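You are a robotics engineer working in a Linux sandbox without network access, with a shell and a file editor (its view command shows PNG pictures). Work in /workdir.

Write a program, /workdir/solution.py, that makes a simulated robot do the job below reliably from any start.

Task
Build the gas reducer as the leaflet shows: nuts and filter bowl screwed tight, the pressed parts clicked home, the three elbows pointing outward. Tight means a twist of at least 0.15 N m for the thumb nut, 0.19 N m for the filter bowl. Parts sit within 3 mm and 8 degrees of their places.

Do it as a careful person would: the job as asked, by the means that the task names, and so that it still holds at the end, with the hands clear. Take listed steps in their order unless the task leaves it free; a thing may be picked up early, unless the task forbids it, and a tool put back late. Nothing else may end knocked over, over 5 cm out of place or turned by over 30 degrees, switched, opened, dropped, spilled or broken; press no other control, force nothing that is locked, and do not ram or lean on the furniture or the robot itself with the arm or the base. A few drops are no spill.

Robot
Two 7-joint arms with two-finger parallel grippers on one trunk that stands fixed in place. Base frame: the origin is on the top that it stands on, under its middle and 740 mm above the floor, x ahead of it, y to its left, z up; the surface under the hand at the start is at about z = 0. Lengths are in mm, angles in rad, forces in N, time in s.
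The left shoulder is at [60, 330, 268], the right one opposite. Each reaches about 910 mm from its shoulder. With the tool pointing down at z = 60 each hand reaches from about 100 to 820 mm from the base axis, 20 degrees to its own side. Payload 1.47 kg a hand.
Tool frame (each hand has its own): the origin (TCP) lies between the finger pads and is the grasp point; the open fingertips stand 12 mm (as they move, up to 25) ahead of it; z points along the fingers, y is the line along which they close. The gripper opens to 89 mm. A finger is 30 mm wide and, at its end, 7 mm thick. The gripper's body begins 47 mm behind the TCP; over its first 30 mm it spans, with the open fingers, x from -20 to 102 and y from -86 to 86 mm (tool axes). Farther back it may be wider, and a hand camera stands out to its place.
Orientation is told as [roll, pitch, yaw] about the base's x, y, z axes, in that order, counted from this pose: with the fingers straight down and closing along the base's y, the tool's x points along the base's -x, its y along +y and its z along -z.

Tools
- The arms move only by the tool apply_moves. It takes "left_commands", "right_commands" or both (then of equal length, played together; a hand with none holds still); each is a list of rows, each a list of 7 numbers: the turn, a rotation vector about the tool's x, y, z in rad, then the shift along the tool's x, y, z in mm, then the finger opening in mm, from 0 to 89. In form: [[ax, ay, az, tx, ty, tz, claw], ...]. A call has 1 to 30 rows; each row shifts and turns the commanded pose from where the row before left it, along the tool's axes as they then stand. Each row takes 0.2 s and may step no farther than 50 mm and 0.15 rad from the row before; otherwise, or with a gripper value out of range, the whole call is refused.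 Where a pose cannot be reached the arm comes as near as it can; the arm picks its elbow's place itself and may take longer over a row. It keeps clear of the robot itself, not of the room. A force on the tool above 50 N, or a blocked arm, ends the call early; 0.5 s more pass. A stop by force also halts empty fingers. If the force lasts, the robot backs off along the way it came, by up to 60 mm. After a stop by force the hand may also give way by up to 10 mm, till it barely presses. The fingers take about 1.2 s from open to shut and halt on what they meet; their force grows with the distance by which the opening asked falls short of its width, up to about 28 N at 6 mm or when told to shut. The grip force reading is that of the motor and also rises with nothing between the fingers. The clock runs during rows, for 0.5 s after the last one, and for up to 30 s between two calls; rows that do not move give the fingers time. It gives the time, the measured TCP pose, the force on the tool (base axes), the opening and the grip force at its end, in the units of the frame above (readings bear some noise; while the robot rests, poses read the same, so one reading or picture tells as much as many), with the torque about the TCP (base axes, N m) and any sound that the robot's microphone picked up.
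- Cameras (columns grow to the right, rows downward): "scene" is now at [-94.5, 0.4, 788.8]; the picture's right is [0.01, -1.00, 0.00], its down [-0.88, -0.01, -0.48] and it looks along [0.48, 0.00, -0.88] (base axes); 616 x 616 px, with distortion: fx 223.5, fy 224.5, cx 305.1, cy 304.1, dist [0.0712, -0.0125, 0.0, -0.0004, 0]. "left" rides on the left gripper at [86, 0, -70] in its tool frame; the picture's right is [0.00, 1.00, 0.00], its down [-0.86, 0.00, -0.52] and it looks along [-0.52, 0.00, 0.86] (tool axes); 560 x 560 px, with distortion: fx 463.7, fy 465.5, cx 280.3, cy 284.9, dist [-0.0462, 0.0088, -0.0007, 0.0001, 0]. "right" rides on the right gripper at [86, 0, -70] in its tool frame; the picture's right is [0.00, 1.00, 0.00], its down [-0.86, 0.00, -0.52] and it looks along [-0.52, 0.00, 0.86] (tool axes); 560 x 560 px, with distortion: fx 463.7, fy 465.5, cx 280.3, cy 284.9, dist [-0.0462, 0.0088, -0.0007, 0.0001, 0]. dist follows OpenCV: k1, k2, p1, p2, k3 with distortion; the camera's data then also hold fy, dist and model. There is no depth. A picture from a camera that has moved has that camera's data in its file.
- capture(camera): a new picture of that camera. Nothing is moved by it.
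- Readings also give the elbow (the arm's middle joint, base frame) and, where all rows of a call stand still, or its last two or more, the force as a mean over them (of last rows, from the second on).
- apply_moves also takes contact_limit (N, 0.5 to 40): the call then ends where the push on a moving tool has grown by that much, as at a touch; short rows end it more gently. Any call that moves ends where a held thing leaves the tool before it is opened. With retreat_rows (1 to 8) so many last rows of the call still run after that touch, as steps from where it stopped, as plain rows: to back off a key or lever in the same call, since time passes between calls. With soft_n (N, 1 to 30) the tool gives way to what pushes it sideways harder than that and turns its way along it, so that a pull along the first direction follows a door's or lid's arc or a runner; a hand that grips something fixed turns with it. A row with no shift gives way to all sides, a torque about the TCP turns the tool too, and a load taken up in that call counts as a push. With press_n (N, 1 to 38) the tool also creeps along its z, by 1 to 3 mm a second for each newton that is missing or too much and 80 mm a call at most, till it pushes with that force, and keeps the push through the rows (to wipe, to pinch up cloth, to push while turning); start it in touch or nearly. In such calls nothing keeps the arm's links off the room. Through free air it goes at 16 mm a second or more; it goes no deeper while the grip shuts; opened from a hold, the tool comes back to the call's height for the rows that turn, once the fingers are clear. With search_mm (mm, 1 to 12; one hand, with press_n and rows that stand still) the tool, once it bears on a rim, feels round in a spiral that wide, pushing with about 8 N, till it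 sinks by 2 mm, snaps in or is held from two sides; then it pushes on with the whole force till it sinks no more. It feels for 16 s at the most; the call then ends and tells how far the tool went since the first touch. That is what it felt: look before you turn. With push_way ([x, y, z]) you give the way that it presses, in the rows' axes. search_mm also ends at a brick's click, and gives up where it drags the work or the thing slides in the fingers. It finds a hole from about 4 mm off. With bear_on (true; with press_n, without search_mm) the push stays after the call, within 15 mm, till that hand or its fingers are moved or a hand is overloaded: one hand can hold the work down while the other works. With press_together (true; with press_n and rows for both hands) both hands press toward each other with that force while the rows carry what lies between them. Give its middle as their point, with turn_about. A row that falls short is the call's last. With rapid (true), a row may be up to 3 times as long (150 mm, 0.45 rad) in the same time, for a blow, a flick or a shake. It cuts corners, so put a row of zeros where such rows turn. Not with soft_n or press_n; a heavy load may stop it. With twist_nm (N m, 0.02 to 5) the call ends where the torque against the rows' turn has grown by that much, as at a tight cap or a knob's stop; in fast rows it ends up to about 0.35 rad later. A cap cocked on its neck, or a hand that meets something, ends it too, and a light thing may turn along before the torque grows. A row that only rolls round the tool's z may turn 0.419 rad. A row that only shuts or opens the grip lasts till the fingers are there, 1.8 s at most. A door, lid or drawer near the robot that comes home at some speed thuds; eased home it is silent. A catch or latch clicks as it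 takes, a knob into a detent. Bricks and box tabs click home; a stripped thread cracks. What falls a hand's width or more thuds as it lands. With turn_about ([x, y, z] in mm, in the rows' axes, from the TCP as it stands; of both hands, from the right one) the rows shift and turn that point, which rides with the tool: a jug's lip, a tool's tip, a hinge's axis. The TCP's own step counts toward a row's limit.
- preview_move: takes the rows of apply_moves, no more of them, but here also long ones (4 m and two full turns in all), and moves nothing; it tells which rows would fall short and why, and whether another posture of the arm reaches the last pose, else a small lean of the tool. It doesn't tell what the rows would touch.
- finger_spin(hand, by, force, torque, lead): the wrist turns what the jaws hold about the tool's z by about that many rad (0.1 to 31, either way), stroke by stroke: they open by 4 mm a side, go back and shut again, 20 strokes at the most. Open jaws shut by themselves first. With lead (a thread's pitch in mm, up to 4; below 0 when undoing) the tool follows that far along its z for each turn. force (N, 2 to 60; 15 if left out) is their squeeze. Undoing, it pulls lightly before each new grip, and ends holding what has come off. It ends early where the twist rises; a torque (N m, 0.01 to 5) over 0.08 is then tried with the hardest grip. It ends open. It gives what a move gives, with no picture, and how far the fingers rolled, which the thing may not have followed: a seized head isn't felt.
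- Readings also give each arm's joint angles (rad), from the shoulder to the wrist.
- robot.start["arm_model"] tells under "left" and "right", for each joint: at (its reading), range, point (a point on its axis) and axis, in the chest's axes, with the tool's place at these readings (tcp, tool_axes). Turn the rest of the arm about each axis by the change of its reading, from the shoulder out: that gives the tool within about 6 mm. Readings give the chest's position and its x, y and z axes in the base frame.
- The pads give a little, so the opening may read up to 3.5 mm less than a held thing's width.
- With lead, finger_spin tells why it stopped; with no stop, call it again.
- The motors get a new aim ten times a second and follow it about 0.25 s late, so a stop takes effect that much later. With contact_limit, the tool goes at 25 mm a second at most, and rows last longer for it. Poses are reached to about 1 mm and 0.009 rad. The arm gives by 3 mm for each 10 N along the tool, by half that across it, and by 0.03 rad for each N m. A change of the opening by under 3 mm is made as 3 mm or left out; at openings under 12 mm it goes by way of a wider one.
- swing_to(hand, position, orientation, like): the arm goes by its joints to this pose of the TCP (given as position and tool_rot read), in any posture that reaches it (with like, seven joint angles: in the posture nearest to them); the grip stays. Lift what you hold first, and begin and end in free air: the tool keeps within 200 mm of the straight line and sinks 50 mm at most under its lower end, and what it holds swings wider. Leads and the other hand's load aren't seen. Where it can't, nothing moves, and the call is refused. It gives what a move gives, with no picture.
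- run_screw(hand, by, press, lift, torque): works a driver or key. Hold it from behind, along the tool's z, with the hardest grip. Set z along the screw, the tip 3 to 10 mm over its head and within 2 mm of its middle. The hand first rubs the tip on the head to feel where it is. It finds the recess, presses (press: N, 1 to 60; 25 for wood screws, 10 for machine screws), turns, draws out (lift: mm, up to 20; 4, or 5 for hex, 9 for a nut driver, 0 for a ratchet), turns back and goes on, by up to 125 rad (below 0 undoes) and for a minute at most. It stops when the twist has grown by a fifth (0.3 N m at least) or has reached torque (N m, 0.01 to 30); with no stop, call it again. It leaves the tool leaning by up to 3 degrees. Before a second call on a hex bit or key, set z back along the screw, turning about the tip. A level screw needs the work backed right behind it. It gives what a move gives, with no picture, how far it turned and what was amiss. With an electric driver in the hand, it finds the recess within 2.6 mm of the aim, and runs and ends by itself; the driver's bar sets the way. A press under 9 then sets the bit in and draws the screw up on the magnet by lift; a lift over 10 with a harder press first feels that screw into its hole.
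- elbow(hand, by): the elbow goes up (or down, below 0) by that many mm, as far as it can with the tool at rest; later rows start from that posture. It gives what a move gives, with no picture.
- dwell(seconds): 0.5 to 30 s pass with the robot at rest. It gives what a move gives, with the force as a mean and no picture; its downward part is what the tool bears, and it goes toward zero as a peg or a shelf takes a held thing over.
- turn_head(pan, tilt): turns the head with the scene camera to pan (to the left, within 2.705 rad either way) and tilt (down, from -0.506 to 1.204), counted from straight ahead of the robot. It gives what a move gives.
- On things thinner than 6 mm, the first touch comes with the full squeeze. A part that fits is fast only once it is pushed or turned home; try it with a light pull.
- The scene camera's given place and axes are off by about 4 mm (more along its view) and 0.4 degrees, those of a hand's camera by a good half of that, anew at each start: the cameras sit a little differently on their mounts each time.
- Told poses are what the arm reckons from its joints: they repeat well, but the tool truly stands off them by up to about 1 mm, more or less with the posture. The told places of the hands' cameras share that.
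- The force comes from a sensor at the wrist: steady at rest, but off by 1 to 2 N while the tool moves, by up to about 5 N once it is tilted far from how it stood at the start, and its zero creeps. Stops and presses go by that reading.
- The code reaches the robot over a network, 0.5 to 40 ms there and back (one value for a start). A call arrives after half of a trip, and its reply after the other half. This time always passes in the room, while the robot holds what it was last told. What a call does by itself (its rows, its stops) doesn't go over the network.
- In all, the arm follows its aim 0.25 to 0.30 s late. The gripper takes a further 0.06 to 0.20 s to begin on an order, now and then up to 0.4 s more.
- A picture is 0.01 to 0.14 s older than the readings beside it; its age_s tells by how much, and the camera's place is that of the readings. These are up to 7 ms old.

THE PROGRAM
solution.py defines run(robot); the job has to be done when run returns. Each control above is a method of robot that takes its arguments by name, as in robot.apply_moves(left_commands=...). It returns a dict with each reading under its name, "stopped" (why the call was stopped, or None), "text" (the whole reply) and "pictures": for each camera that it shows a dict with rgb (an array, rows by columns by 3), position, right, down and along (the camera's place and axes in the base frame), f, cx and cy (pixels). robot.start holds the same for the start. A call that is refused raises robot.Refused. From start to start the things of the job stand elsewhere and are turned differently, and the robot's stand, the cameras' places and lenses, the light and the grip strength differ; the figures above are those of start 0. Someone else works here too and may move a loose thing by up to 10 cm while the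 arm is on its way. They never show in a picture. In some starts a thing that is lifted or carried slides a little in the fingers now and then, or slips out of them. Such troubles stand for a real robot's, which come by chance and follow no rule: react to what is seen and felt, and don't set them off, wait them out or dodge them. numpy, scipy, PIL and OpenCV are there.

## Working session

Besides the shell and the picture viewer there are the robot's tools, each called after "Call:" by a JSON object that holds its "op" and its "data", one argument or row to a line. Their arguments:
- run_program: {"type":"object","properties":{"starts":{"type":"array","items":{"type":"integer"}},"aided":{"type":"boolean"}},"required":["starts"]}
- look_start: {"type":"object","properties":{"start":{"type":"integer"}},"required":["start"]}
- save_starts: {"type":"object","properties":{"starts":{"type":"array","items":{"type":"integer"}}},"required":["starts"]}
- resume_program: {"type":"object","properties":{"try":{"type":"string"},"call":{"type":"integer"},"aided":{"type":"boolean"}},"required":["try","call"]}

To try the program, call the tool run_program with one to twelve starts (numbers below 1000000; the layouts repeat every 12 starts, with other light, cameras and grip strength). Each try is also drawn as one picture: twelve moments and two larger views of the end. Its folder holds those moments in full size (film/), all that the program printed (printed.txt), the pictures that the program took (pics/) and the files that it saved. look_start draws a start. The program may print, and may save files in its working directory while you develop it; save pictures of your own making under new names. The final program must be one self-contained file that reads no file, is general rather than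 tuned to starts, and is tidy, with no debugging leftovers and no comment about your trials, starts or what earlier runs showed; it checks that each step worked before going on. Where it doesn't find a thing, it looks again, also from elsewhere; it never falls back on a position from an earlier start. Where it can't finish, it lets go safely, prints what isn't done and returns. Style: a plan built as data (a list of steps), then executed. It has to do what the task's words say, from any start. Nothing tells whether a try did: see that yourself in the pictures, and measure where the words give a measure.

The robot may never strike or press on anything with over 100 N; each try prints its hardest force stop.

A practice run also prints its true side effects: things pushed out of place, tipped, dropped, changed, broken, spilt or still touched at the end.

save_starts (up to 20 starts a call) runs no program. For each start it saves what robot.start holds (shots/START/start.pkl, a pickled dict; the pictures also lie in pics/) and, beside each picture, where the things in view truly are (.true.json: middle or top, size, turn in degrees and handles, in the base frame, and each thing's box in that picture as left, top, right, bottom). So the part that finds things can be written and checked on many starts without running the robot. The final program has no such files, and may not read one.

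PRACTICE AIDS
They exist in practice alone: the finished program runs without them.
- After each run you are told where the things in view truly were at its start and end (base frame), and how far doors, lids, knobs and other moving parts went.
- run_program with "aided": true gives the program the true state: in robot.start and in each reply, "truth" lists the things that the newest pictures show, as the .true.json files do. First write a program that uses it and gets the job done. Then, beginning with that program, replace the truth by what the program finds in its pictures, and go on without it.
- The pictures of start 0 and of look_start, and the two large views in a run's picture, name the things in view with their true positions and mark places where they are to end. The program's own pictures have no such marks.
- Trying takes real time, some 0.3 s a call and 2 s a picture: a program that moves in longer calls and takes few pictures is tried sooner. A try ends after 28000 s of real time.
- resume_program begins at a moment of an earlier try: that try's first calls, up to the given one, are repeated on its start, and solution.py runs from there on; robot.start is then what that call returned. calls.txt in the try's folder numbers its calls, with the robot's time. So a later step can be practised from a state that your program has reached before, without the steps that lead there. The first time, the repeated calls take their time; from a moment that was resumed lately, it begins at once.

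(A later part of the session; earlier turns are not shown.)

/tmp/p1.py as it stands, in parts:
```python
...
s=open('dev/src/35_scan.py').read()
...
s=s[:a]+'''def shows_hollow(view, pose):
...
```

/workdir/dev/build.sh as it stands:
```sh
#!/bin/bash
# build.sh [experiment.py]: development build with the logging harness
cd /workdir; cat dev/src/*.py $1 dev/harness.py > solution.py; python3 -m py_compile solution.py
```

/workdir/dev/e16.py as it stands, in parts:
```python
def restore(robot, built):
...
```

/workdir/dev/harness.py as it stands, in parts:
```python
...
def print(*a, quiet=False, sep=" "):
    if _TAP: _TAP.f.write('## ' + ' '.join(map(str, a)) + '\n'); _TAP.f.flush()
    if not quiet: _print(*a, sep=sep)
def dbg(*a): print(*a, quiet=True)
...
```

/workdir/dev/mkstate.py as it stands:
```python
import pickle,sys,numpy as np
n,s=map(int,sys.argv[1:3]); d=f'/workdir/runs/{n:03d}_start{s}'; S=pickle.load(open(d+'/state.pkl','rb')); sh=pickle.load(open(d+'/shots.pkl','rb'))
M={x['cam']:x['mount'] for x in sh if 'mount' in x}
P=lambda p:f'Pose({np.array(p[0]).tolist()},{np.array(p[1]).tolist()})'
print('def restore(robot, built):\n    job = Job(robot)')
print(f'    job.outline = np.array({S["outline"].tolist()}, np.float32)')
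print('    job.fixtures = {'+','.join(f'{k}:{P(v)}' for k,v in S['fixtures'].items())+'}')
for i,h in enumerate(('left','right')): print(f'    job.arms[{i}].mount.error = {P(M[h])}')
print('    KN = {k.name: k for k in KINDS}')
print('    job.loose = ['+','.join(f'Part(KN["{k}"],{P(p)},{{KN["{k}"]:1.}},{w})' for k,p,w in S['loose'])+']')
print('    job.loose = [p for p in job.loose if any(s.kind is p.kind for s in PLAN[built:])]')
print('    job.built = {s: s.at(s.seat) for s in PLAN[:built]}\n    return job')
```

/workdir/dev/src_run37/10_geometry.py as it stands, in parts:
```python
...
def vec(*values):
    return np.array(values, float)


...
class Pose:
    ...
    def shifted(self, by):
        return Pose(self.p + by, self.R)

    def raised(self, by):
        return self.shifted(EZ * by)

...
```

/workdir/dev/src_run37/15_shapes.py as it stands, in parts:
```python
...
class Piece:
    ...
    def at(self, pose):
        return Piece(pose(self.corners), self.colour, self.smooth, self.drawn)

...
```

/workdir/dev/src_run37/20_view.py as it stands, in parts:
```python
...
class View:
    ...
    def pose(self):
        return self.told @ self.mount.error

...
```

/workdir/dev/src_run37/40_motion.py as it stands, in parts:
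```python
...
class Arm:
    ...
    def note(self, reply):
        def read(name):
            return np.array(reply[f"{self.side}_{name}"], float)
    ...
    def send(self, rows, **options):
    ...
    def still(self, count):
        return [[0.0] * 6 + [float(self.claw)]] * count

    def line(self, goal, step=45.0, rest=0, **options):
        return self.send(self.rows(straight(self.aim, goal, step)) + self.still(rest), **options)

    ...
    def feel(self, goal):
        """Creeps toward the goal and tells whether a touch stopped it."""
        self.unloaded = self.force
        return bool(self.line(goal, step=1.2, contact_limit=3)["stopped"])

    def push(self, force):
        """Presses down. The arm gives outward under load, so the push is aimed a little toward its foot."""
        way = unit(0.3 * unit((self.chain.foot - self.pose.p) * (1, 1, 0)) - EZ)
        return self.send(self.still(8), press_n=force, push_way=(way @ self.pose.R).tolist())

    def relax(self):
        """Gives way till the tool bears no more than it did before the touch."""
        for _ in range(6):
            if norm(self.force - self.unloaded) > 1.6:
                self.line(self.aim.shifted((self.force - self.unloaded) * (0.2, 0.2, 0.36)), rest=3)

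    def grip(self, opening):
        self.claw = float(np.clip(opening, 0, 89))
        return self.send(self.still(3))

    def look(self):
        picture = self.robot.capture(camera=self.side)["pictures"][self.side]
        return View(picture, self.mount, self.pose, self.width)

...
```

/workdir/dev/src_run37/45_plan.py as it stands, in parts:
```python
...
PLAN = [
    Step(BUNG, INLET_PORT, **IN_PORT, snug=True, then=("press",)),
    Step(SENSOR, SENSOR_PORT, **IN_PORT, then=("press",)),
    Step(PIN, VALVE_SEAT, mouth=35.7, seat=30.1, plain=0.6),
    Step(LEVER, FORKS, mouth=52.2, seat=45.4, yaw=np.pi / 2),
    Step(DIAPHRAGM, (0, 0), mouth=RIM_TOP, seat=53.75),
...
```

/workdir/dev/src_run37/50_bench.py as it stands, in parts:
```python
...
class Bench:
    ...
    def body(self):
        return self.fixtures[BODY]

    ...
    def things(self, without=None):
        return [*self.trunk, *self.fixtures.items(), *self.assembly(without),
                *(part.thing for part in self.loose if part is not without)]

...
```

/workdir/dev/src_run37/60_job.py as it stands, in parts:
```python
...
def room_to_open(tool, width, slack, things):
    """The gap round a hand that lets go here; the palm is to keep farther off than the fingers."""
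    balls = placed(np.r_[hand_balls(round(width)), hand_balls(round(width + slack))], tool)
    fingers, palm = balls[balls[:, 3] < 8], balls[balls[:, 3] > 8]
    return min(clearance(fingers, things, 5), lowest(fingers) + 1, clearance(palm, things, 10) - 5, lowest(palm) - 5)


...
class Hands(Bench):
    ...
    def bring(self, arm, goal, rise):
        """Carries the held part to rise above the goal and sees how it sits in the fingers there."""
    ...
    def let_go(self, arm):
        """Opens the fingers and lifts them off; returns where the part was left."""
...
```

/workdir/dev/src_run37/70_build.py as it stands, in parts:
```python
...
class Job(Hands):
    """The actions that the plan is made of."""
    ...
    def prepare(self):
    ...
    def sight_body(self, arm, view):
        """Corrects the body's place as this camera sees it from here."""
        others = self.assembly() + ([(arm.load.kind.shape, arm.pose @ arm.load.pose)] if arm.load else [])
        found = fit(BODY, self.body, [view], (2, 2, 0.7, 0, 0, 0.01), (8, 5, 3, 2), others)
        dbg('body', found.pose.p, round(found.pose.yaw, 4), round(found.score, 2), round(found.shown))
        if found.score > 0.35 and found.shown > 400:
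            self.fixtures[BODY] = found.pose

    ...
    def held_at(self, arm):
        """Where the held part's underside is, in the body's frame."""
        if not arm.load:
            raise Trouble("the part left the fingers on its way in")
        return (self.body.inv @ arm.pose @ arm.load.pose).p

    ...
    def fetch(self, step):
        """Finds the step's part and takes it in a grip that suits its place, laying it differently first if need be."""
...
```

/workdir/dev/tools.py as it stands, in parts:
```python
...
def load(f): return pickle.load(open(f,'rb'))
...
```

```bash
cd /workdir; grep "^690 \|^691 " runs/037_start94/log.txt | cut -c200-; python3 dev/mkstate.py 37 94 > dev/e17.py; cat >> dev/e17.py <<'E'

def run(robot):
    job = restore(robot, 16)
    arm = job.arms[1]
    arm.claw = 31.3
    print(arm.pose.p, arm.force, arm.width)
    r = arm.send(arm.still(4), press_n=6, search_mm=4, push_way=(-arm.pose.R[2]).tolist())
    print(r['text'])
    arm.look()
    robot.capture(camera='scene')
    r = arm.note(robot.dwell(seconds=1)); print(r['text'])
    r = arm.send(arm.still(4)); print(r['text'])
E
dev/build.sh dev/e17.py; cat dev/tools.py | head -60
```

```text
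.5] [-0.017,-0.485,1.567] [-0.1,1.1,-0.2] [-0.11,-0.43,-0.23] 39.6 26.5 q[0.1,-0.3,0.8,2.9,1.5,0.5,1.2] the right tool went since the first touch: [-1.0, -0.6, -2.8] | stops so far: 1, the hardest at 110 N | stopped in row 4 (right hand): the force on the tool passed its limit at 110 N (the readings are from after the stop); the commanded pose is now the measured one
.3] [-0.01,-0.487,1.558] [2.0,7.7,-4.9] [0.43,0.31,0.18] 39.6 27.2 q[0.1,-0.3,0.8,2.9,1.5,0.5,1.2] stops so far: 2, the hardest at 110 N | stopped in row 1 (right hand): the force on the tool passed its limit at 107 N (the readings are from after the stop); the commanded pose is now the measured one
import glob,pickle,sys,os,json,time
for _f in sorted(glob.glob('/workdir/dev/src/*.py')): exec(compile(open(_f).read(),_f,'exec'))
np.set_printoptions(precision=2,suppress=True,linewidth=170)
def load(f): return pickle.load(open(f,'rb'))
def campose(d):
    U,_,V=np.linalg.svd(np.array([d['right'],d['down'],d['along']]).T); return Pose(d['position'],U@V)
def Kof(d): return np.array([[d['f'],0,d['cx']],[0,d['fy'],d['cy']],[0,0,1]])
def proj(d,P,corr=None):
    C=campose(d) if corr is None else campose(d)@corr
    X=C.inv(np.reshape(P,(-1,3)));x,y=X[:,0]/X[:,2],X[:,1]/X[:,2];k1,k2,p1,p2,k3=d['dist'];r=x*x+y*y;g=1+r*(k1+r*(k2+r*k3))
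    return np.c_[d['f']*(x*g+2*p1*x*y+p2*(r+2*x*x))+d['cx'],d['fy']*(y*g+p1*(r+2*y*y)+2*p2*x*y)+d['cy']]
def ortho(d,o,ex,ey,xr,yr,s=6,step=10,corr=None,gamma=1,label=''):
    xs=np.arange(xr[0],xr[1],1/s);ys=np.arange(yr[1],yr[0],-1/s);X,Y=np.meshgrid(xs,ys)
    uv=proj(d,o+X[...,None]*ex+Y[...,None]*ey,corr).reshape(*X.shape,2).astype(np.float32)
    im=cv2.remap(np.ascontiguousarray(d['rgb'][...,::-1]),uv[...,0],uv[...,1],cv2.INTER_CUBIC)
    im=(255*(im/255.)**gamma).astype(np.uint8);ov=im.copy()
    for x in np.arange(np.ceil(xr[0]/step)*step,xr[1],step): c=int(round((x-xr[0])*s));cv2.line(ov,(c,0),(c,9999),(255,255,0),1)
    for y in np.arange(np.ceil(yr[0]/step)*step,yr[1],step): c=int(round((yr[1]-y)*s));cv2.line(ov,(0,c),(9999,c),(255,255,0),1)
    im=cv2.addWeighted(im,.7,ov,.3,0)
    for x in np.arange(np.ceil(xr[0]/step)*step,xr[1],step): cv2.putText(im,'%g'%x,(int((x-xr[0])*s)+1,im.shape[0]-3),0,.38,(0,0,255),1)
    for y in np.arange(np.ceil(yr[0]/step)*step,yr[1],step): cv2.putText(im,'%g'%y,(1,int((yr[1]-y)*s)-1),0,.38,(0,0,255),1)
    cv2.putText(im,label,(40,14),0,.5,(0,255,255),1)
    return im
def mont(ims,c=3,o='/tmp/a.png',s=1):
    h=max(i.shape[0] for i in ims);w=max(i.shape[1] for i in ims);c=min(c,len(ims));r=-(-len(ims)//c)
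    W=np.zeros((h*r,w*c,3),np.uint8)
    for k,i in enumerate(ims): W[k//c*h:k//c*h+i.shape[0],k%c*w:k%c*w+i.shape[1]]=i
    if s!=1: W=cv2.resize(W,None,fx=s,fy=s,interpolation=cv2.INTER_AREA)
    cv2.imwrite(o,W)
def toolpose(st,h): return Pose(st[h+'_position'],Rotation.from_euler('xyz',st[h+'_tool_rot']).as_matrix()@DOWN)
def rundir(n,start=None):
    return sorted(glob.glob(f'/workdir/runs/{int(n):03d}_start{"*" if start is None else start}'))[0]
class Run:
    def __init__(s,n,start=None):
        s.dir=rundir(n,start); s.shots=load(s.dir+'/shots.pkl')
        s.files=sorted((f for f in glob.glob(s.dir+'/pics/*.png') if not os.path.basename(f).startswith('000_')),key=lambda f:int(os.path.basename(f).split('_')[0]))
        s.files=s.files[len(s.files)-len(s.shots):]
        s.mounts={h:Mount() for h in('left','right','scene')}
        for sh in s.shots:
            if 'mount' in sh: s.mounts[sh['cam']].error=Pose(*sh['mount']);s.mounts[sh['cam']].zoom=sh.get('zoom',1)
    def pic(s,i):
        d=json.load(open(s.files[i][:-3]+'json'));d['rgb']=cv2.imread(s.files[i])[...,::-1];return d
    def view(s,i):
        sh=s.shots[i];v=View(s.pic(i),s.mounts[sh['cam']],Pose(*sh['tool']) if 'tool' in sh else None,sh.get('opening'));v.index=i;v.truth=sh['truth'];return v
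    def show(s,idx,c=4,sc=.7,o='/tmp/a.png',crop=None,z=1):
        ims=[]
        for i in idx:
            im=cv2.imread(s.files[i])
            if s.shots[i]['cam']!='scene': im=im[::-1,::-1]
            if crop: im=im[crop[1]:crop[3],crop[0]:crop[2]]
            im=cv2.resize(np.ascontiguousarray(im),None,fx=sc,fy=sc,interpolation=cv2.INTER_AREA if sc<1 else cv2.INTER_CUBIC)
            cv2.putText(im,f"{i} {s.shots[i].get('by','')}",(3,14),0,.5,(0,255,255),1);ims.append(im)
        mont(ims,c,o)
def overlay(v,things,z=2,centre=None,half=None,others=(),label='',raw=False):
    im=v.rgb[...,::-1]
    o=np.zeros(2)
    if centre is not None:
        c=v.project(np.array([centre]))[0];o=np.round(c-half);im=cv2.warpAffine(im,np.array([[1,0,-o[0]],[0,1,-o[1]]]),(2*half,2*half))
    im=cv2.resize(np.ascontiguousarray(im),None,fx=z,fy=z,interpolation=cv2.INTER_CUBIC)
    im=(255*(im/255.)**.8).astype(np.uint8)
```

Call:
{"op": "resume_program", "data": {
  "try": "037_start94",
  "call": 689,
  "aided": true
}}

```text
start 94: the program ran to its end; ended at 1709 s after 5 calls; force stops 1, the hardest at 50 N; side effects: red kit plate is still touched; picture: runs/038_start94/film.png
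truly, at the start (base frame, mm): valve pin middle [294.0, 261.0, 7.0], turned -162.0 degrees; valve lever middle [236.0, 369.0, 4.0], turned -12.0 degrees; diaphragm middle [137.0, -4.0, 11.0], turned 91.0 degrees; main spring middle [467.0, -47.0, 15.0], turned 76.0 degrees; spring seat middle [397.0, 267.0, 7.0], turned 27.0 degrees; reducer cover middle [149.0, 137.0, 27.0], turned -139.0 degrees; filter element middle [369.0, 130.0, 13.0], turned 31.0 degrees; ring magnet middle [349.0, 244.0, 5.0], turned -78.0 degrees; thumb nut middle [197.0, -120.0, 7.0], turned 34.0 degrees; thumb nut middle [442.0, -248.0, 7.0], turned 167.0 degrees; thumb nut middle [420.0, -313.0, 7.0], turned -122.0 degrees; thumb nut middle [146.0, -194.0, 7.0], turned -107.0 degrees; adjuster cap middle [234.0, -465.0, 7.0], turned 46.0 degrees; filter bowl middle [533.0, 179.0, 19.0], turned 126.0 degrees; water elbow middle [206.0, -400.0, 9.0], turned -173.0 degrees; water elbow middle [356.0, -537.0, 9.0], turned -90.0 degrees
truly, at the end (base frame, mm): valve pin middle [345.0, -33.0, 37.0], turned -164.0 degrees; main spring middle [344.0, -49.0, 73.0], turned 87.0 degrees; spring seat middle [344.0, -49.0, 90.0], turned 69.0 degrees; reducer cover middle [345.0, -50.0, 86.0], turned -90.0 degrees; filter element middle [369.0, 130.0, 13.0], turned 31.0 degrees; ring magnet middle [349.0, 244.0, 5.0], turned -78.0 degrees; thumb nut middle [197.0, -122.0, 9.0], turned 107.0 degrees; thumb nut middle [442.0, -248.0, 7.0], turned 167.0 degrees; thumb nut middle [420.0, -313.0, 7.0], turned -122.0 degrees; thumb nut middle [146.0, -194.0, 7.0], turned -107.0 degrees; adjuster cap middle [234.0, -465.0, 7.0], turned 46.0 degrees; filter bowl middle [533.0, 179.0, 19.0], turned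 126.0 degrees; water elbow middle [206.0, -400.0, 9.0], turned -173.0 degrees; water elbow middle [356.0, -537.0, 9.0], turned -90.0 degrees; gas elbow middle [391.0, -221.0, 8.0], turned 9.0 degrees; temperature sensor middle [417.0, -67.0, 50.0], turned -75.0 degrees
rist_force: [-0.1, -0.1, -0.4]
right_mean force: [-1.09, -0.49, 4.01]
right_moment: [-0.02, 0.0, 0.02]
right_grip_width: 31.7
right_grip_force: 0.0
right_joint angles: [0.195, -0.195, 0.279, 2.93, -1.08, 0.661, -0.222]
right_elbow: [50.1, -317.0, 565.1]
right joints allow a turn about the tool's z of: [3.316, -2.793]
the right tool went since the first touch: [5.5, 1.2, -0.7]
chest position: [0.1, 0.0, 268.1]
chest axes: [[1.0, 0.0, 0.0], [0.0, 1.0, 0.0], [0.0, 0.0, 1.0]]
head pan, tilt: [-0.127, 1.108]
stops so far: 4, the hardest at 50 N
stopped in row 4 (right hand): the force on the tool passed its limit at 50 N (the readings are from after the stop); the commanded pose is now the measured one
time: 1707.2
left_position: [218.1, 262.2, 458.5]
left_tool_rot: [0.635, -0.651, 0.359]
left_wrist_force: [0.4, -0.6, -2.7]
left_mean force: [0.39, -0.68, -2.66]
left_moment: [0.35, -0.07, 0.05]
left_grip_width: 45.9
left_grip_force: 0.1
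left_joint angles: [-2.869, -1.559, -0.644, 1.976, 0.581, 2.71, 1.393]
left_elbow: [333.0, 221.0, 313.9]
right_position: [329.9, -297.1, 45.9]
right_tool_rot: [0.311, -0.557, -1.576]
right_wrist_force: [0.1, 0.1, -0.3]
right_mean force: [0.07, -0.06, -0.17]
right_moment: [-0.02, 0.02, 0.0]
right_grip_width: 31.7
right_grip_force: 0.1
right_joint angles: [0.195, -0.195, 0.281, 2.93, -1.082, 0.661, -0.22]
right_elbow: [50.1, -317.0, 565.1]
chest position: [0.1, 0.0, 268.1]
chest axes: [[1.0, 0.0, 0.0], [0.0, 1.0, 0.0], [0.0, 0.0, 1.0]]
head pan, tilt: [-0.127, 1.108]
stops so far: 4, the hardest at 50 N
time: 1708.5
left_position: [218.1, 262.2, 458.5]
left_tool_rot: [0.635, -0.651, 0.359]
left_wrist_force: [0.4, -0.7, -2.7]
left_mean force: [0.38, -0.7, -2.69]
left_moment: [0.37, -0.08, 0.06]
left_grip_width: 45.9
left_grip_force: 0.1
left_joint angles: [-2.869, -1.559, -0.644, 1.976, 0.581, 2.71, 1.393]
left_elbow: [333.0, 221.0, 313.9]
right_position: [330.0, -297.1, 45.9]
right_tool_rot: [0.311, -0.557, -1.576]
right_wrist_force: [0.2, 0.0, -0.4]
right_mean force: [-0.01, 0.02, -0.27]
right_moment: [-0.02, 0.03, 0.0]
right_grip_width: 31.7
right_grip_force: 0.1
right_joint angles: [0.195, -0.195, 0.281, 2.93, -1.082, 0.661, -0.22]
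right_elbow: [50.1, -317.0, 565.1]
right joints allow a turn about the tool's z of: [3.316, -2.793]
chest position: [0.1, 0.0, 268.1]
chest axes: [[1.0, 0.0, 0.0], [0.0, 1.0, 0.0], [0.0, 0.0, 1.0]]
head pan, tilt: [-0.127, 1.108]
stops so far: 4, the hardest at 50 N
real 21s, in calls 21s, pictures 2
```

```bash
cd /workdir; cat > dev/searches.py <<'E'
import re,glob,sys,collections
rows=[]
for f in sorted(glob.glob('/workdir/runs/0*/log.txt')):
    n=int(f.split('/')[3][:3])
    if n<int(sys.argv[1]): continue
    L=open(f).read().split('\n'); part=None
    for i,l in enumerate(L):
        if l.startswith('## ====='): part=l[9:]
        if l.startswith('## touch'):
            p=L[i-1]; m=re.search(r'-> (\S+) (\S+) (\S+) (\S+) (\S+) (\S+) (\S+)',p)
            if not m: continue
            rot=eval(m.group(2)); s=[]; j=i+1
            while j<len(L) and not L[j].startswith(('## relaxed','## =====')) and j<i+25:
                if L[j].startswith('## search'):
                    mm=re.search(r'^\d+ t(\S+).*-> (\S+) (\S+) (\S+) (\S+) (\S+) (\S+) (\S+)',L[j-1])
                    s.append(L[j][10:60]+' F'+mm.group(4)+' M'+mm.group(5)+' g'+mm.group(7))
                j+=1
            rows.append((part,f.split('/')[3],round((rot[0]**2+rot[1]**2)**.5,2),m.group(5),m.group(6),l[9:],s,L[j][3:] if j<len(L) else ''))
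c=collections.Counter((r[0],bool(r[6])) for r in rows)
for k in sorted(c): print(k,c[k])
if len(sys.argv)>2:
    for r in rows:
        if re.search(sys.argv[2],r[0] or '') and (r[6] or len(sys.argv)>3): print(*r[:6],*r[6],r[7])
E
python3 dev/searches.py 23 elbow | cut -c1-260
```

```text
('adjuster cap', False) 32
('adjuster cap', True) 21
('cover', False) 48
('cover', True) 8
('diaphragm', False) 52
('diaphragm', True) 7
('filter bowl', False) 51
('filter bowl', True) 5
('filter element', False) 35
('filter element', True) 15
('gas elbow', False) 22
('gas elbow', True) 33
('inlet bung', False) 65
('main spring', False) 32
('main spring', True) 27
('ring magnet', False) 38
('ring magnet', True) 10
('spring seat', False) 48
('spring seat', True) 8
('temperature sensor', False) 44
('temperature sensor', True) 18
('thumb nut', True) 217
('valve lever', False) 42
('valve lever', True) 17
('valve pin', False) 40
('valve pin', True) 23
('water elbow', False) 40
('water elbow', True) 55
gas elbow 023_start24 0.62 39.6 27.7 True [ 0.97 -0.18  2.07] [ 2.84 -0.74 -1.15]  F[2.2,3.1,1.9] M[0.01,-0.11,0.04] g27.0 relaxed [ 2.58 -0.73 -1.09] [0.4 1.2 0.7]
gas elbow 023_start30 0.63 39.5 21.9 True [ 0.43 -0.37  4.74] [ 1.31  0.04 -1.  ] ): it sank and bears again, or F[1.6,-0.5,2.6] M[-0.03,0.13,0.01] g22.3 relaxed [ 1.24  0.08 -0.66] [ 0.4  0.7 -0.9]
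gas elbow 023_start34 0.61 39.8 21.4 True [0.32 0.11 5.99] [ 0.54  1.15 -0.14] : it sank and bears again, or  F[1.3,0.8,2.9] M[-0.16,0.13,0.03] g21.6 relaxed [0.54 1.35 0.76] [0.  0.2 0. ]
gas elbow 028_start37 0.61 39.6 27.7 True [-0.16  0.35  5.24] [ 0.52  1.13 -0.12] : it sank and bears again, or  F[-0.1,0.7,-0.1] M[0.0,0.01,0.04] g27.4 relaxed [ 0.52  1.13 -0.12] [-0.2  0.4  1.4]
gas elbow 028_start41 0.52 39.6 26.9 True [ 1.04 -1.77  8.09] [ 1.3   3.87 -0.11] : it sank and bears again, or  F[-1.1,-0.2,1.4] M[0.0,-0.11,-0.1] g26.6 relaxed [ 1.3   3.87 -0.11] [-0.1 -0.9  1.3]
water elbow 028_start41 0.49 39.6 27.4 True [-0.2  -0.44  5.01] [-0.32 -0.39 -0.23]  F[-3.3,0.8,7.4] M[-0.01,0.19,0.03] g27.4 relaxed [-0.62 -0.59 -0.03] [-0.3  0.9  0.3]
water elbow 028_start41 0.6 39.6 26.9 True [1.01 0.09 4.05] [ 1.36 -0.02 -0.33]  F[0.3,-0.2,8.5] M[0.02,-0.03,0.03] g27.4 relaxed [ 1.04 -0.11 -0.19] [0.6 1.  0.4]
water elbow 028_start43 0.61 39.5 21.6 True [0.22 0.36 4.96] [ 0.21 -0.34 -0.34] ): it sank and bears again, or F[0.3,-0.2,1.2] M[-0.01,-0.03,0.02] g21.7 relaxed [ 0.21 -0.34 -0.34] [-0.1 -0.5  0.8]
water elbow 028_start43 0.6 39.5 21.3 True [ 0.06 -0.33  5.59] [-0.78 -0.33 -0.32] ): it sank and bears again, or F[-0.3,0.3,1.1] M[-0.04,0.05,0.04] g21.4 relaxed [-0.78 -0.33 -0.32] [-0.5  0.   1.1]
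water elbow 028_start44 0.6 39.6 27.6 True [-0.49 -0.43  5.22] [-1.25 -0.55 -0.45] : it sank and bears again, or  F[-0.6,0.2,2.3] M[0.13,-0.15,-0.1] g27.0 relaxed [-1.25 -0.55 -0.45] [-0.2  0.8  1.3]
gas elbow 028_start45 0.75 39.6 27.0 True [0.92 1.32 4.54] [ 1.95  1.71 -0.92]  F[-1.8,0.2,3.5] M[0.25,-0.4,-0.08] g27.7 relaxed [ 1.85  1.71 -0.72] [0.6 0.6 0.9]
water elbow 028_start45 0.95 39.6 26.5 True [0.43 0.28 8.02] [-4.07  4.6   2.57] ): it sank and bears again, or F[-2.2,-0.7,1.1] M[0.05,-0.3,-0.31] g26.8 [-3.56  4.93  0.82] ): it sank and bears again, or F[-1.3,-0.2,1.6] M[-0.05,-0.19,-0.26] g27.5 relaxed [-3
water elbow 028_start46 0.6 39.5 27.5 True [0.11 0.69 5.34] [-0.78 -0.46 -0.74]  F[-5.5,3.4,9.0] M[0.04,0.14,0.02] g27.8 relaxed [-0.94  0.32  0.4 ] [-0.7  0.1 -0.1]
gas elbow 028_start47 0.68 39.6 21.7 True [0.05 0.27 4.39] [ 0.47  1.17 -1.11]  F[3.0,12.3,7.4] M[0.26,-0.14,0.13] g21.0 relaxed [ 0.51  1.15 -0.86] [-0.3  2.6 -0.2]
water elbow 030_start50 0.6 39.5 27.5 True [-0.5  -0.06  4.69] [-1.09 -0.37 -0.3 ]  F[0.3,3.2,7.4] M[0.06,-0.04,-0.06] g27.3 relaxed [-1.1  -0.29 -0.2 ] [0.1 1.1 0.2]
gas elbow 030_start51 0.62 39.6 27.4 True [-0.04 -0.41  5.86] [ 0.25  0.63 -0.03] : it sank and bears again, or  F[-0.9,1.1,1.3] M[-0.12,-0.08,-0.09] g27.6 relaxed [0.24 0.82 0.46] [-0.3  0.2 -0.1]
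water elbow 030_start51 0.94 39.6 27.0 True [-0.33  0.08  4.74] [-0.88  0.19 -0.43] : it sank and bears again, or  F[-1.5,0.4,1.0] M[0.01,-0.06,-0.04] g27.0 relaxed [-0.88  0.19 -0.43] [-0.1  0.5  1. ]
gas elbow 030_start52 0.6 39.6 27.2 True [0.55 0.35 5.2 ] [ 0.7   1.06 -0.47] : it sank and bears again, or  F[-0.8,-0.8,0.3] M[0.15,-0.15,-0.02] g27.0 relaxed [ 0.7   1.06 -0.47] [-0.5 -0.1  0.9]
water elbow 030_start52 0.48 39.6 26.9 True [ 0.14 -0.14  4.48] [-0.73  0.42  0.09] : it sank and bears again, or  F[0.9,-0.3,1.7] M[0.09,-0.01,-0.05] g26.8 relaxed [-0.66  0.22  0.05] [0.2 0.1 0.4]
water elbow 030_start52 0.6 39.6 27.4 True [-0.22 -0.15  4.79] [-1.04 -0.5   0.01] : it sank and bears again, or  F[-0.4,0.3,2.0] M[0.14,-0.03,-0.07] g28.0 relaxed [-1.05 -0.48  0.1 ] [-0.2  0.3  0.3]
gas elbow 030_start54 0.65 39.5 27.2 True [ 0.2  -0.72  6.63] [-1.13 -1.08  0.13] : it sank and bears again, or  F[-0.6,-0.2,0.7] M[0.13,-0.04,-0.02] g27.4 relaxed [-1.1  -0.91  0.99] [0.3 0.  0. ]
water elbow 030_start54 0.74 39.5 27.6 True [-0.29  0.21  5.51] [-0.41 -0.47 -0.19]  F[0.1,2.4,0.2] M[0.0,0.09,-0.01] g27.2 relaxed [-0.32 -0.42 -0.1 ] [-0.1  0.8 -0.1]
water elbow 030_start54 0.62 39.5 27.3 True [0.17 0.06 4.91] [ 0.05 -0.02 -0.44] ): it sank and bears again, or F[0.1,-0.3,1.0] M[0.0,0.08,0.01] g27.1 relaxed [ 0.05 -0.02 -0.44] [-0.6 -0.4  1.2]
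water elbow 030_start55 0.62 40.0 27.5 True [0.24 0.41 5.51] [-0.52 -0.31  0.01] ): it sank and bears again, or F[0.7,-0.4,0.7] M[-0.04,0.19,-0.01] g27.5 relaxed [-0.52 -0.31  0.01] [-0.2  0.   1.5]
gas elbow 030_start56 0.6 39.5 27.4 True [0.14 0.17 5.24] [ 1.27  1.23 -0.53] : it sank and bears again, or  F[-0.1,-0.4,1.7] M[-0.03,0.04,0.05] g27.0 relaxed [ 1.27  1.33 -0.03] [-0.1 -0.1  0.1]
water elbow 030_start56 0.61 39.5 27.8 True [-0.58 -0.29  4.44] [-1.27 -0.01 -0.42] : it sank and bears again, or  F[0.6,-0.6,1.7] M[0.07,-0.08,-0.02] g27.5 relaxed [-1.27 -0.01 -0.42] [ 1.  -0.1  0.7]
water elbow 030_start56 0.6 39.5 27.2 True [ 0.01 -0.15  5.29] [ 0.02  0.21 -0.27] : it sank and bears again, or  F[-1.5,-0.1,2.8] M[0.04,-0.1,0.02] g28.5 relaxed [-0.08  0.21 -0.17] [-0.5  0.   0.3]
water elbow 030_start57 0.65 39.6 21.2 True [0.02 0.16 5.5 ] [-0.52  0.09 -0.32] ): it sank and bears again, or F[-1.5,0.2,1.4] M[-0.04,-0.15,0.01] g21.7 relaxed [-0.52  0.09 -0.32] [-0.9  0.1  1.3]
gas elbow 030_start58 0.63 39.7 27.1 True [-0.18 -0.81  6.06] [ 0.32  0.69 -0.36] : it sank and bears again, or  F[2.2,0.2,0.7] M[0.07,0.13,0.16] g27.6 relaxed [ 0.43  0.7  -0.34] [0.3 0.4 1.1]
water elbow 030_start58 0.94 39.7 27.6 True [-0.78  0.1   4.82] [-1.05  0.11  0.05] ): it sank and bears again, or F[0.5,0.3,1.2] M[-0.02,0.03,0.08] g27.5 relaxed [-1.05  0.11  0.05] [-0.3  0.   1.1]
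water elbow 030_start58 0.96 39.7 26.6 True [-0.03  0.55  5.06] [0.19 1.11 1.75] ): it sank and bears again, or is F[0.2,0.7,0.1] M[0.01,0.04,0.17] g27.6 [0.11 1.45 0.21]  F[-4.4,-7.5,8.8] M[-0.03,-0.06,-0.02] g27.5 relaxed [-0.59  1.56  1.91] [ 0.1 -0.5  0.2]
water elbow 031_start0 0.98 39.5 27.2 True [ 0.03 -0.11  6.5 ] [-0.33 -0.06  1.3 ]  F[2.4,-0.6,5.0] M[-0.01,0.08,0.0] g26.7 relaxed [-0.32 -0.3   1.38] [ 0.3 -0.1  0.2]
gas elbow 031_start1 0.57 39.5 26.3 True [0.83 1.01 7.8 ] [-0.9  -0.35  0.33] : it sank and bears again, or  F[-1.4,-0.1,-0.3] M[0.08,-0.12,-0.07] g26.6 relaxed [-0.9  -0.35  0.33] [-0.2  0.   1.1]
water elbow 031_start1 0.62 39.5 26.2 True [-0.38  0.39  5.78] [-1.72 -0.07 -0.46] : it sank and bears again, or  F[-2.2,0.3,1.1] M[-0.06,-0.11,0.05] g26.9 relaxed [-1.69  0.01 -0.35] [-0.6 -0.3  0.9]
water elbow 031_start1 0.6 39.5 26.9 True [ 0.08 -0.24  5.54] [ 0.65 -0.9   0.45]  F[-7.5,6.7,5.1] M[0.07,0.05,-0.03] g27.4 relaxed [ 0.88 -0.52  1.88] [-0.6  0.6 -0.1]
gas elbow 031_start3 0.63 39.7 27.2 True [ 0.35 -0.14  5.06] [ 0.7  -1.13 -0.72] ): it sank and bears again, or F[0.5,0.2,0.6] M[-0.08,0.02,0.0] g27.2 relaxed [ 0.7  -1.13 -0.72] [ 0.2 -0.4  1.4]
water elbow 031_start3 0.6 39.7 27.0 True [ 1.15 -0.02  6.05] [ 3.24  0.14 -0.76] ): it sank and bears again, or F[-0.1,0.6,1.4] M[-0.1,-0.02,-0.05] g26.8 relaxed [3.24 0.18 0.05] [0.  0.1 0.1]
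water elbow 031_start3 0.93 39.7 27.1 True [0.12 0.13 4.7 ] [ 0.39 -0.18 -0.6 ]  F[-0.5,2.2,9.1] M[0.03,-0.06,-0.1] g27.9 relaxed [-0.05 -0.   -0.63] [0.9 1.  0.2]
water elbow 031_start4 0.49 39.6 27.6 True [-0.51  0.22  5.08] [-0.57 -0.2   0.02] ): it sank and bears again, or F[-0.5,-0.2,1.4] M[0.02,0.03,0.02] g26.8 relaxed [-0.57 -0.2   0.02] [-0.3  0.   1.5]
water elbow 031_start4 0.75 39.6 27.1 True [ 0.14 -0.65  7.35] [4.32 0.3  1.17] ): it sank and bears again, or is F[-1.5,-0.1,0.8] M[-0.04,-0.18,0.04] g26.2 relaxed [4.32 0.3  1.17] [-0.2 -0.3  0.9]
gas elbow 031_start5 0.49 39.6 26.7 True [ 0.3  -0.19  5.04] [ 0.67 -0.68 -0.69] ): it sank and bears again, or F[-0.1,0.3,0.5] M[-0.09,-0.07,0.01] g27.8 relaxed [ 0.67 -0.68 -0.69] [0.3 0.2 1.3]
water elbow 031_start5 0.47 39.6 27.9 True [-0.3  -0.35  4.58] [-0.65  0.23 -0.55] : it sank and bears again, or  F[-3.0,-2.6,0.7] M[0.36,-0.3,-0.17] g27.9 relaxed [-0.65  0.23 -0.55] [-0.8 -0.1  0.5]
water elbow 031_start6 0.63 39.4 21.1 True [-0.26 -0.21  5.1 ] [-0.95 -0.39 -0.3 ] ): it sank and bears again, or F[0.1,1.4,1.8] M[-0.12,-0.03,0.13] g21.3 relaxed [-0.95 -0.39 -0.3 ] [-0.2 -0.3  1.2]
gas elbow 031_start7 0.61 39.6 21.6 True [ 0.6  -1.08  3.81] [ 0.55 -1.53 -1.41] ): it sank and bears again, or F[-0.3,-0.5,0.1] M[-0.08,-0.09,0.06] g21.3 relaxed [ 0.55 -1.53 -1.41] [-0.1 -0.3  1.3]
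water elbow 031_start8 0.59 39.6 27.4 True [-0.26 -0.24  4.12] [-0.93 -0.76 -0.65]  F[-2.1,3.9,9.0] M[-0.2,0.12,0.11] g27.7 relaxed [-1.27 -0.64 -0.49] [-0.3  0.8 -0.2]
gas elbow 034_start72 0.75 39.5 21.7 True [ 1.23 -0.17  4.28] [ 1.71  0.22 -1.3 ]  F[-5.8,-8.5,6.2] M[0.09,0.04,-0.07] g22.1 relaxed [ 2.05  0.01 -0.75] [-0.3 -0.1  0.4]
water elbow 034_start72 0.74 39.5 21.5 True [-0.51  0.1   5.53] [-1.49 -0.14 -0.2 ] ): it sank and bears again, or F[-0.9,0.3,0.2] M[0.01,0.08,0.08] g21.6 relaxed [-1.39  0.06 -0.2 ] [-0.7  0.2  0.9]
water elbow 034_start72 0.64 39.5 21.4 True [-0.24 -0.07  5.46] [ 1.15  0.4  -0.46] ): it sank and bears again, or F[-0.3,-1.7,0.6] M[0.06,-0.1,0.06] g21.3 relaxed [ 1.15  0.4  -0.46] [-0.1 -0.9  1.3]
gas elbow 034_start73 0.63 40.0 27.4 True [-0.15 -0.11  4.95] [ 0.89  1.09 -1.24] : it sank and bears again, or  F[0.4,0.4,-1.2] M[0.21,0.01,0.04] g27.3 relaxed [ 0.89  1.09 -1.24] [-0.3  0.1  1.1]
water elbow 034_start73 0.93 39.6 27.5 True [-0.65  0.84  4.54] [-0.43  0.78  0.1 ] : it sank and bears again, or  F[-0.4,1.2,-1.9] M[0.18,0.04,-0.04] g27.5 relaxed [-0.43  0.78  0.1 ] [0.4 0.1 0.6]
water elbow 034_start74 0.6 39.5 27.3 True [-0.07  0.18  4.72] [-0.58  0.56 -0.34]  F[-0.7,-5.9,0.9] M[0.09,-0.24,-0.09] g28.1 relaxed [-1.    0.23 -0.24] [ 0.6 -0.3  0. ]
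water elbow 034_start74 0.62 39.5 26.9 True [-0.22  0.49  5.02] [-0.45 -0.2  -0.19] ): it sank and bears again, or F[-1.0,-1.0,0.5] M[0.15,-0.13,-0.1] g27.0 relaxed [-0.45 -0.2  -0.19] [ 0.  -0.3  0.8]
gas elbow 034_start75 0.62 39.6 27.4 True [ 0.45 -0.04  4.65] [ 0.17 -0.78 -1.03] ): it sank and bears again, or F[1.2,2.9,0.4] M[-0.39,0.13,-0.21] g27.6 relaxed [ 0.17 -0.78 -1.03] [ 0.2 -0.1  1.4]
gas elbow 034_start76 0.46 39.4 27.3 True [ 0.27 -0.69  4.77] [ 0.83 -1.58 -0.41] ): it sank and bears again, or F[1.5,0.2,-0.4] M[-0.02,0.17,-0.08] g27.4 relaxed [ 0.75 -1.49  0.06] [0.1 0.2 0.1]
water elbow 034_start76 0.59 39.4 26.0 True [-0.16  0.13  6.36] [-2.12  0.47 -0.44] : it sank and bears again, or  F[-1.8,1.5,-0.1] M[-0.13,-0.06,0.13] g25.9 relaxed [-2.12  0.47 -0.44] [-0.3  0.3  1.5]
gas elbow 034_start77 0.6 39.6 21.6 True [-0.13  0.39  6.01] [ 0.48 -1.09 -0.97] ): it sank and bears again, or F[2.2,-2.1,0.4] M[0.12,0.25,-0.06] g21.9 relaxed [ 0.38 -1.29 -0.77] [ 0.3  0.  -0.2]
water elbow 034_start77 0.96 40.0 21.4 True [0.03 0.19 4.83] [-0.27  0.25 -0.67]  F[-12.4,6.7,9.0] M[0.2,0.14,0.14] g20.7 relaxed [-0.42 -0.05  1.16] [-0.5  0.1 -0.1]
gas elbow 034_start78 0.74 39.5 27.2 True [ 0.53 -1.4   4.48] [ 0.57 -1.01 -0.63] ): it sank and bears again, or F[-0.1,0.1,0.7] M[-0.07,-0.05,0.05] g27.2 relaxed [ 0.57 -1.01 -0.63] [-0.3 -0.2  1.3]
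water elbow 034_start78 0.59 39.5 27.7 True [-0.04 -0.02  4.77] [-0.41  0.32 -0.24]  F[0.4,2.0,5.9] M[-0.12,0.31,0.09] g27.9 relaxed [-0.92  0.14 -0.16] [0.6 0.4 0. ]
water elbow 034_start78 0.61 39.5 27.5 True [-0.46  0.03  4.57] [-1.08 -0.38 -0.51]  F[-4.5,13.2,3.3] M[0.13,0.43,-0.07] g27.8 relaxed [-1.03 -0.36 -0.38] [-0.7  0.2  0.2]
gas elbow 034_start79 0.6 39.6 26.8 True [ 0.19 -0.2   4.17] [ 1.1  -0.27 -1.58]  F[-2.2,-3.2,5.9] M[-0.17,-0.2,-0.04] g27.3 relaxed [ 1.04 -0.43 -0.83] [-0.4 -0.8 -0.3]
water elbow 034_start79 0.6 39.6 27.1 True [0.39 0.88 5.86] [-0.8   0.33 -0.31] ): it sank and bears again, or F[-0.5,0.0,1.9] M[-0.06,-0.04,0.06] g27.3 relaxed [-0.8   0.33 -0.31] [-0.3  0.   0.9]
water elbow 034_start79 0.97 39.6 26.6 True [-0.25 -0.25  6.15] [-0.64 -0.41  1.87] ): it sank and bears again, or F[-0.3,1.4,1.0] M[-0.09,-0.18,-0.02] g27.6 [ 0.04 -0.23  2.09] ): it sank and bears again, or F[-0.7,1.0,3.2] M[-0.12,-0.18,-0.03] g27.0 relaxed 
gas elbow 034_start80 0.67 39.6 27.4 True [-0.7  -0.18  5.67] [-0.49  0.93  0.25]  F[1.7,-4.7,3.2] M[0.04,-0.14,-0.14] g27.5 relaxed [-0.7   0.82  0.39] [ 0.7 -0.8  0. ]
gas elbow 034_start80 0.0 18.8 20.2 True [0.44 0.23 8.  ] [-0.95 -0.07  1.2 ] ): it sank and bears again, or F[0.5,-0.1,0.9] M[0.03,0.22,0.02] g20.1 relaxed [-0.95 -0.07  2.1 ] [-0.7  0.1 -0.1]
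water elbow 034_start80 0.46 39.6 27.6 True [ 0.42 -0.07  4.2 ] [-0.24 -0.26  0.06]  F[-1.6,7.4,4.2] M[0.14,0.31,-0.1] g26.8 relaxed [-0.26 -0.08  0.05] [-1.3  2.4  0.1]
water elbow 034_start80 0.61 39.6 27.1 True [-0.22 -0.38  4.8 ] [-0.35 -0.14 -0.38]  F[0.9,-0.7,3.8] M[0.13,0.22,-0.05] g27.4 relaxed [-0.77 -0.48 -0.27] [-0.1  0.8  0.6]
water elbow 034_start81 0.61 39.5 27.1 True [0.03 0.93 5.6 ] [-0.79 -0.07 -0.09] ): it sank and bears again, or F[-0.4,-0.3,0.2] M[0.04,0.09,-0.05] g27.2 relaxed [-0.79 -0.07 -0.09] [-0.2  0.3  1.3]
gas elbow 035_start75 0.01 18.8 23.3 True [0.29 0.1  3.99] [ 0.13 -0.27 -0.89] ): it sank and bears again, or F[1.3,2.4,-0.3] M[-0.1,0.21,-0.03] g23.5 relaxed [ 0.13 -0.27 -0.89] [-0.2  1.2  0.2]
water elbow 035_start75 0.75 39.6 27.2 True [-0.25 -0.3   5.28] [-0.56 -0.04 -0.12] : it sank and bears again, or  F[1.1,-1.4,0.7] M[0.21,0.22,-0.17] g27.1 relaxed [-0.56 -0.04 -0.12] [-0.1 -0.1  1.2]
water elbow 035_start75 0.61 39.6 27.8 True [0.49 0.6  6.58] [ 1.09 -0.15  0.68] ): it sank and bears again, or F[2.1,-0.1,2.3] M[0.05,0.12,-0.04] g27.4 relaxed [ 1.25 -0.14  1.44] [0.2 0.  0.3]
gas elbow 037_start84 0.61 39.7 21.6 True [0.98 0.67 3.93] [ 1.69  0.76 -1.17] ): it sank and bears again, or F[1.3,0.3,1.3] M[-0.08,0.16,0.02] g21.8 relaxed [ 1.69  0.76 -1.17] [0.1 0.1 1.3]
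water elbow 037_start84 0.61 39.7 24.5 True [-0.75 -0.41  4.93] [-1.09  0.23 -0.2 ] : it sank and bears again, or  F[-0.4,-0.3,1.0] M[-0.06,-0.06,0.09] g24.1 relaxed [-1.09  0.23 -0.2 ] [-0.1 -0.4  0.9]
gas elbow 037_start85 0.59 39.6 27.7 True [ 0.03 -0.68  6.99] [ 1.16  2.87 -0.54] : it sank and bears again, or  F[1.5,-1.4,0.3] M[0.2,0.12,0.1] g27.7 relaxed [ 1.16  2.87 -0.54] [ 0.6 -0.4  1.2]
water elbow 037_start85 0.91 39.6 27.6 True [-0.4  -0.08  5.93] [-0.25  1.02 -0.14] : it sank and bears again, or  F[1.4,-0.9,0.7] M[0.18,0.16,0.01] g26.8 relaxed [-0.25  1.02 -0.14] [ 0.1 -0.1  1.5]
water elbow 037_start86 0.6 39.7 27.3 True [ 0.05 -0.01  5.38] [-0.88 -0.2  -0.5 ]  F[3.0,-2.9,2.3] M[-0.08,0.13,0.05] g26.9 relaxed [-0.9  -0.25 -0.42] [ 0.8 -1.1  0.5]
water elbow 037_start87 0.6 39.6 21.3 True [-0.19  0.03  1.62] [-0.14 -0.09 -0.3 ]  F[-5.2,-0.9,1.4] M[-0.02,0.37,0.06] g21.2 relaxed [-0.26  0.04  0.81] [-1.1 -0.3  0.1]
gas elbow 037_start88 0.6 39.6 27.5 True [0.95 1.66 3.57] [ 1.65  2.73 -1.19]  F[1.5,2.7,5.9] M[-0.19,-0.07,-0.04] g27.9 relaxed [ 1.48  2.8  -1.1 ] [ 0.5 -0.2  0.7]
water elbow 037_start88 0.48 39.6 27.4 True [0.33 0.07 5.57] [-1.21 -0.09 -0.6 ] : it sank and bears again, or  F[-0.8,2.3,1.3] M[-0.31,-0.12,0.16] g26.5 relaxed [-1.21 -0.09 -0.6 ] [-0.2  0.2  0.8]
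water elbow 037_start88 0.6 39.6 27.6 True [-1.32  0.07  4.19] [-1.67 -0.   -0.98] ): it sank and bears again, or F[-0.8,1.3,0.7] M[-0.16,0.08,0.14] g27.4 relaxed [-1.67 -0.   -0.98] [-0.7 -0.1  1.3]
water elbow 037_start91 0.6 39.8 27.4 True [-0.8   0.22  5.26] [-1.14 -0.56 -0.13]  F[1.6,3.4,3.6] M[0.14,-0.12,-0.16] g27.3 relaxed [-1.19 -0.35 -0.2 ] [0.5 0.3 0.2]
gas elbow 037_start92 0.6 39.6 27.5 True [0.09 0.16 4.75] [ 0.37  1.37 -0.62]  F[-1.9,-1.8,9.6] M[0.16,-0.29,-0.12] g27.5 relaxed [-0.    1.22 -0.1 ] [ 0.3 -1.1  0.6]
water elbow 037_start92 0.62 39.6 27.3 True [ 0.07 -0.5   5.1 ] [-0.5  -0.23 -0.29] : it sank and bears again, or  F[-1.7,-0.9,0.9] M[0.1,-0.13,-0.05] g27.3 relaxed [-0.5  -0.23 -0.29] [-0.3 -0.4  1. ]
water elbow 037_start92 0.6 39.6 26.7 True [-0.52 -0.02  4.99] [-0.6  -0.4   0.04] : it sank and bears again, or  F[-1.5,-0.1,1.2] M[0.07,-0.17,-0.02] g27.1 relaxed [-0.6  -0.4   0.04] [-0.4  0.2  1.1]
gas elbow 037_start93 0.61 39.6 27.5 True [0.8  0.11 4.97] [0.65 0.01 0.19] : it sank and bears again, or is  F[0.2,0.2,1.5] M[-0.07,0.11,0.06] g27.2 relaxed [0.65 0.01 0.19] [-0.1  0.5  1. ]
gas elbow 037_start94 0.49 39.6 21.7 True [ 0.13 -0.62  5.86] [ 0.25 -0.86  1.77] ): the force on the tool passe F[-0.1,1.1,-0.2] M[-0.11,-0.43,-0.23] g26.5 [0.64 0.05 0.54] ): the force on the tool passed i F[2.0,7.7,-4.9] M[0.43,0.31,0.18] g27.2 relaxed [ 0.
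gas elbow 037_start95 0.65 39.6 21.9 True [-0.23 -0.04  4.97] [ 0.29  1.45 -0.28] : it sank and bears again, or  F[-0.3,-1.1,0.4] M[0.15,-0.04,-0.03] g22.0 relaxed [ 0.29  1.45 -0.28] [-0.1 -0.2  1.5]
water elbow 037_start95 0.76 39.6 21.7 True [-0.03 -0.37  5.03] [-0.41  0.2  -0.52] : it sank and bears again, or  F[-1.1,-1.3,2.1] M[0.11,-0.1,-0.14] g21.6 relaxed [-0.41  0.08 -0.53] [-0.4 -0.4  0.9]
```

```bash
cd /workdir; cat > dev/e17.py <<'E'

def run(robot):
    job = Job(robot); job.prepare()
    job.built = {s: s.at(s.seat) for s in PLAN[:16]}
    step = PLAN[16]
    job.last_seen, job.tried = job.body(step.at(0).p), []
    move = job.fetch(step)
    arm, wanted, rest = move.arm, job.body.inv @ move.goal, step.seat + step.proud
    job.sight_body(arm, job.bring(arm, job.body @ wanted, move.rise))
    tool = job.body @ wanted @ arm.load.pose.inv
    print('room', room_to_open(tool, arm.width, 0, job.things()), arm.side, tool.p, tool.axis)
    arm.line(tool.raised(move.rise - 2))
    rng = np.random.default_rng(1)
    for i in range(80):
        mode = 'search' if i % 2 == 0 else 'push'
        off = vec(*rng.uniform(-0.7, 0.7, 2), 0)
        arm.line(tool.shifted(off).raised(11), step=10, rest=2)
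        arm.feel(tool.shifted(off).raised(-3.5))
        if not arm.load: print('lost'); break
        a = job.held_at(arm) - step.at(rest).p
        if mode == 'search':
            r = arm.send(arm.still(4), press_n=6, search_mm=4, push_way=(-arm.pose.R[2]).tolist())
        else:
            r = arm.push(5)
        if not arm.load: print('lost'); break
        dbg('TRIAL', i, mode, off, a, job.held_at(arm) - step.at(rest).p, arm.force, r[arm.side + '_moment'], r[arm.side + '_grip_force'], arm.clicks, str(r['stopped'])[28:90])
        if 'passed its limit' in str(r['stopped']):
            print('STOP', i, mode, r['stopped'][:100])
            r = arm.note(robot.dwell(seconds=1)); 
            r = arm.send(arm.still(3)); print('again', str(r['stopped'])[:100])
            c = arm.claw; arm.grip(arm.width + 3.2); arm.grip(arm.claw); arm.grip(c)
        arm.relax()
        if arm.clicks: print('clicked', i); break
        arm.line(arm.aim.raised(10), step=3, rest=1)
    if arm.load:
        arm.feel(tool.raised(-3.5)); job.let_go(arm)
E
dev/build.sh dev/e17.py
```

```text
(no output)
```

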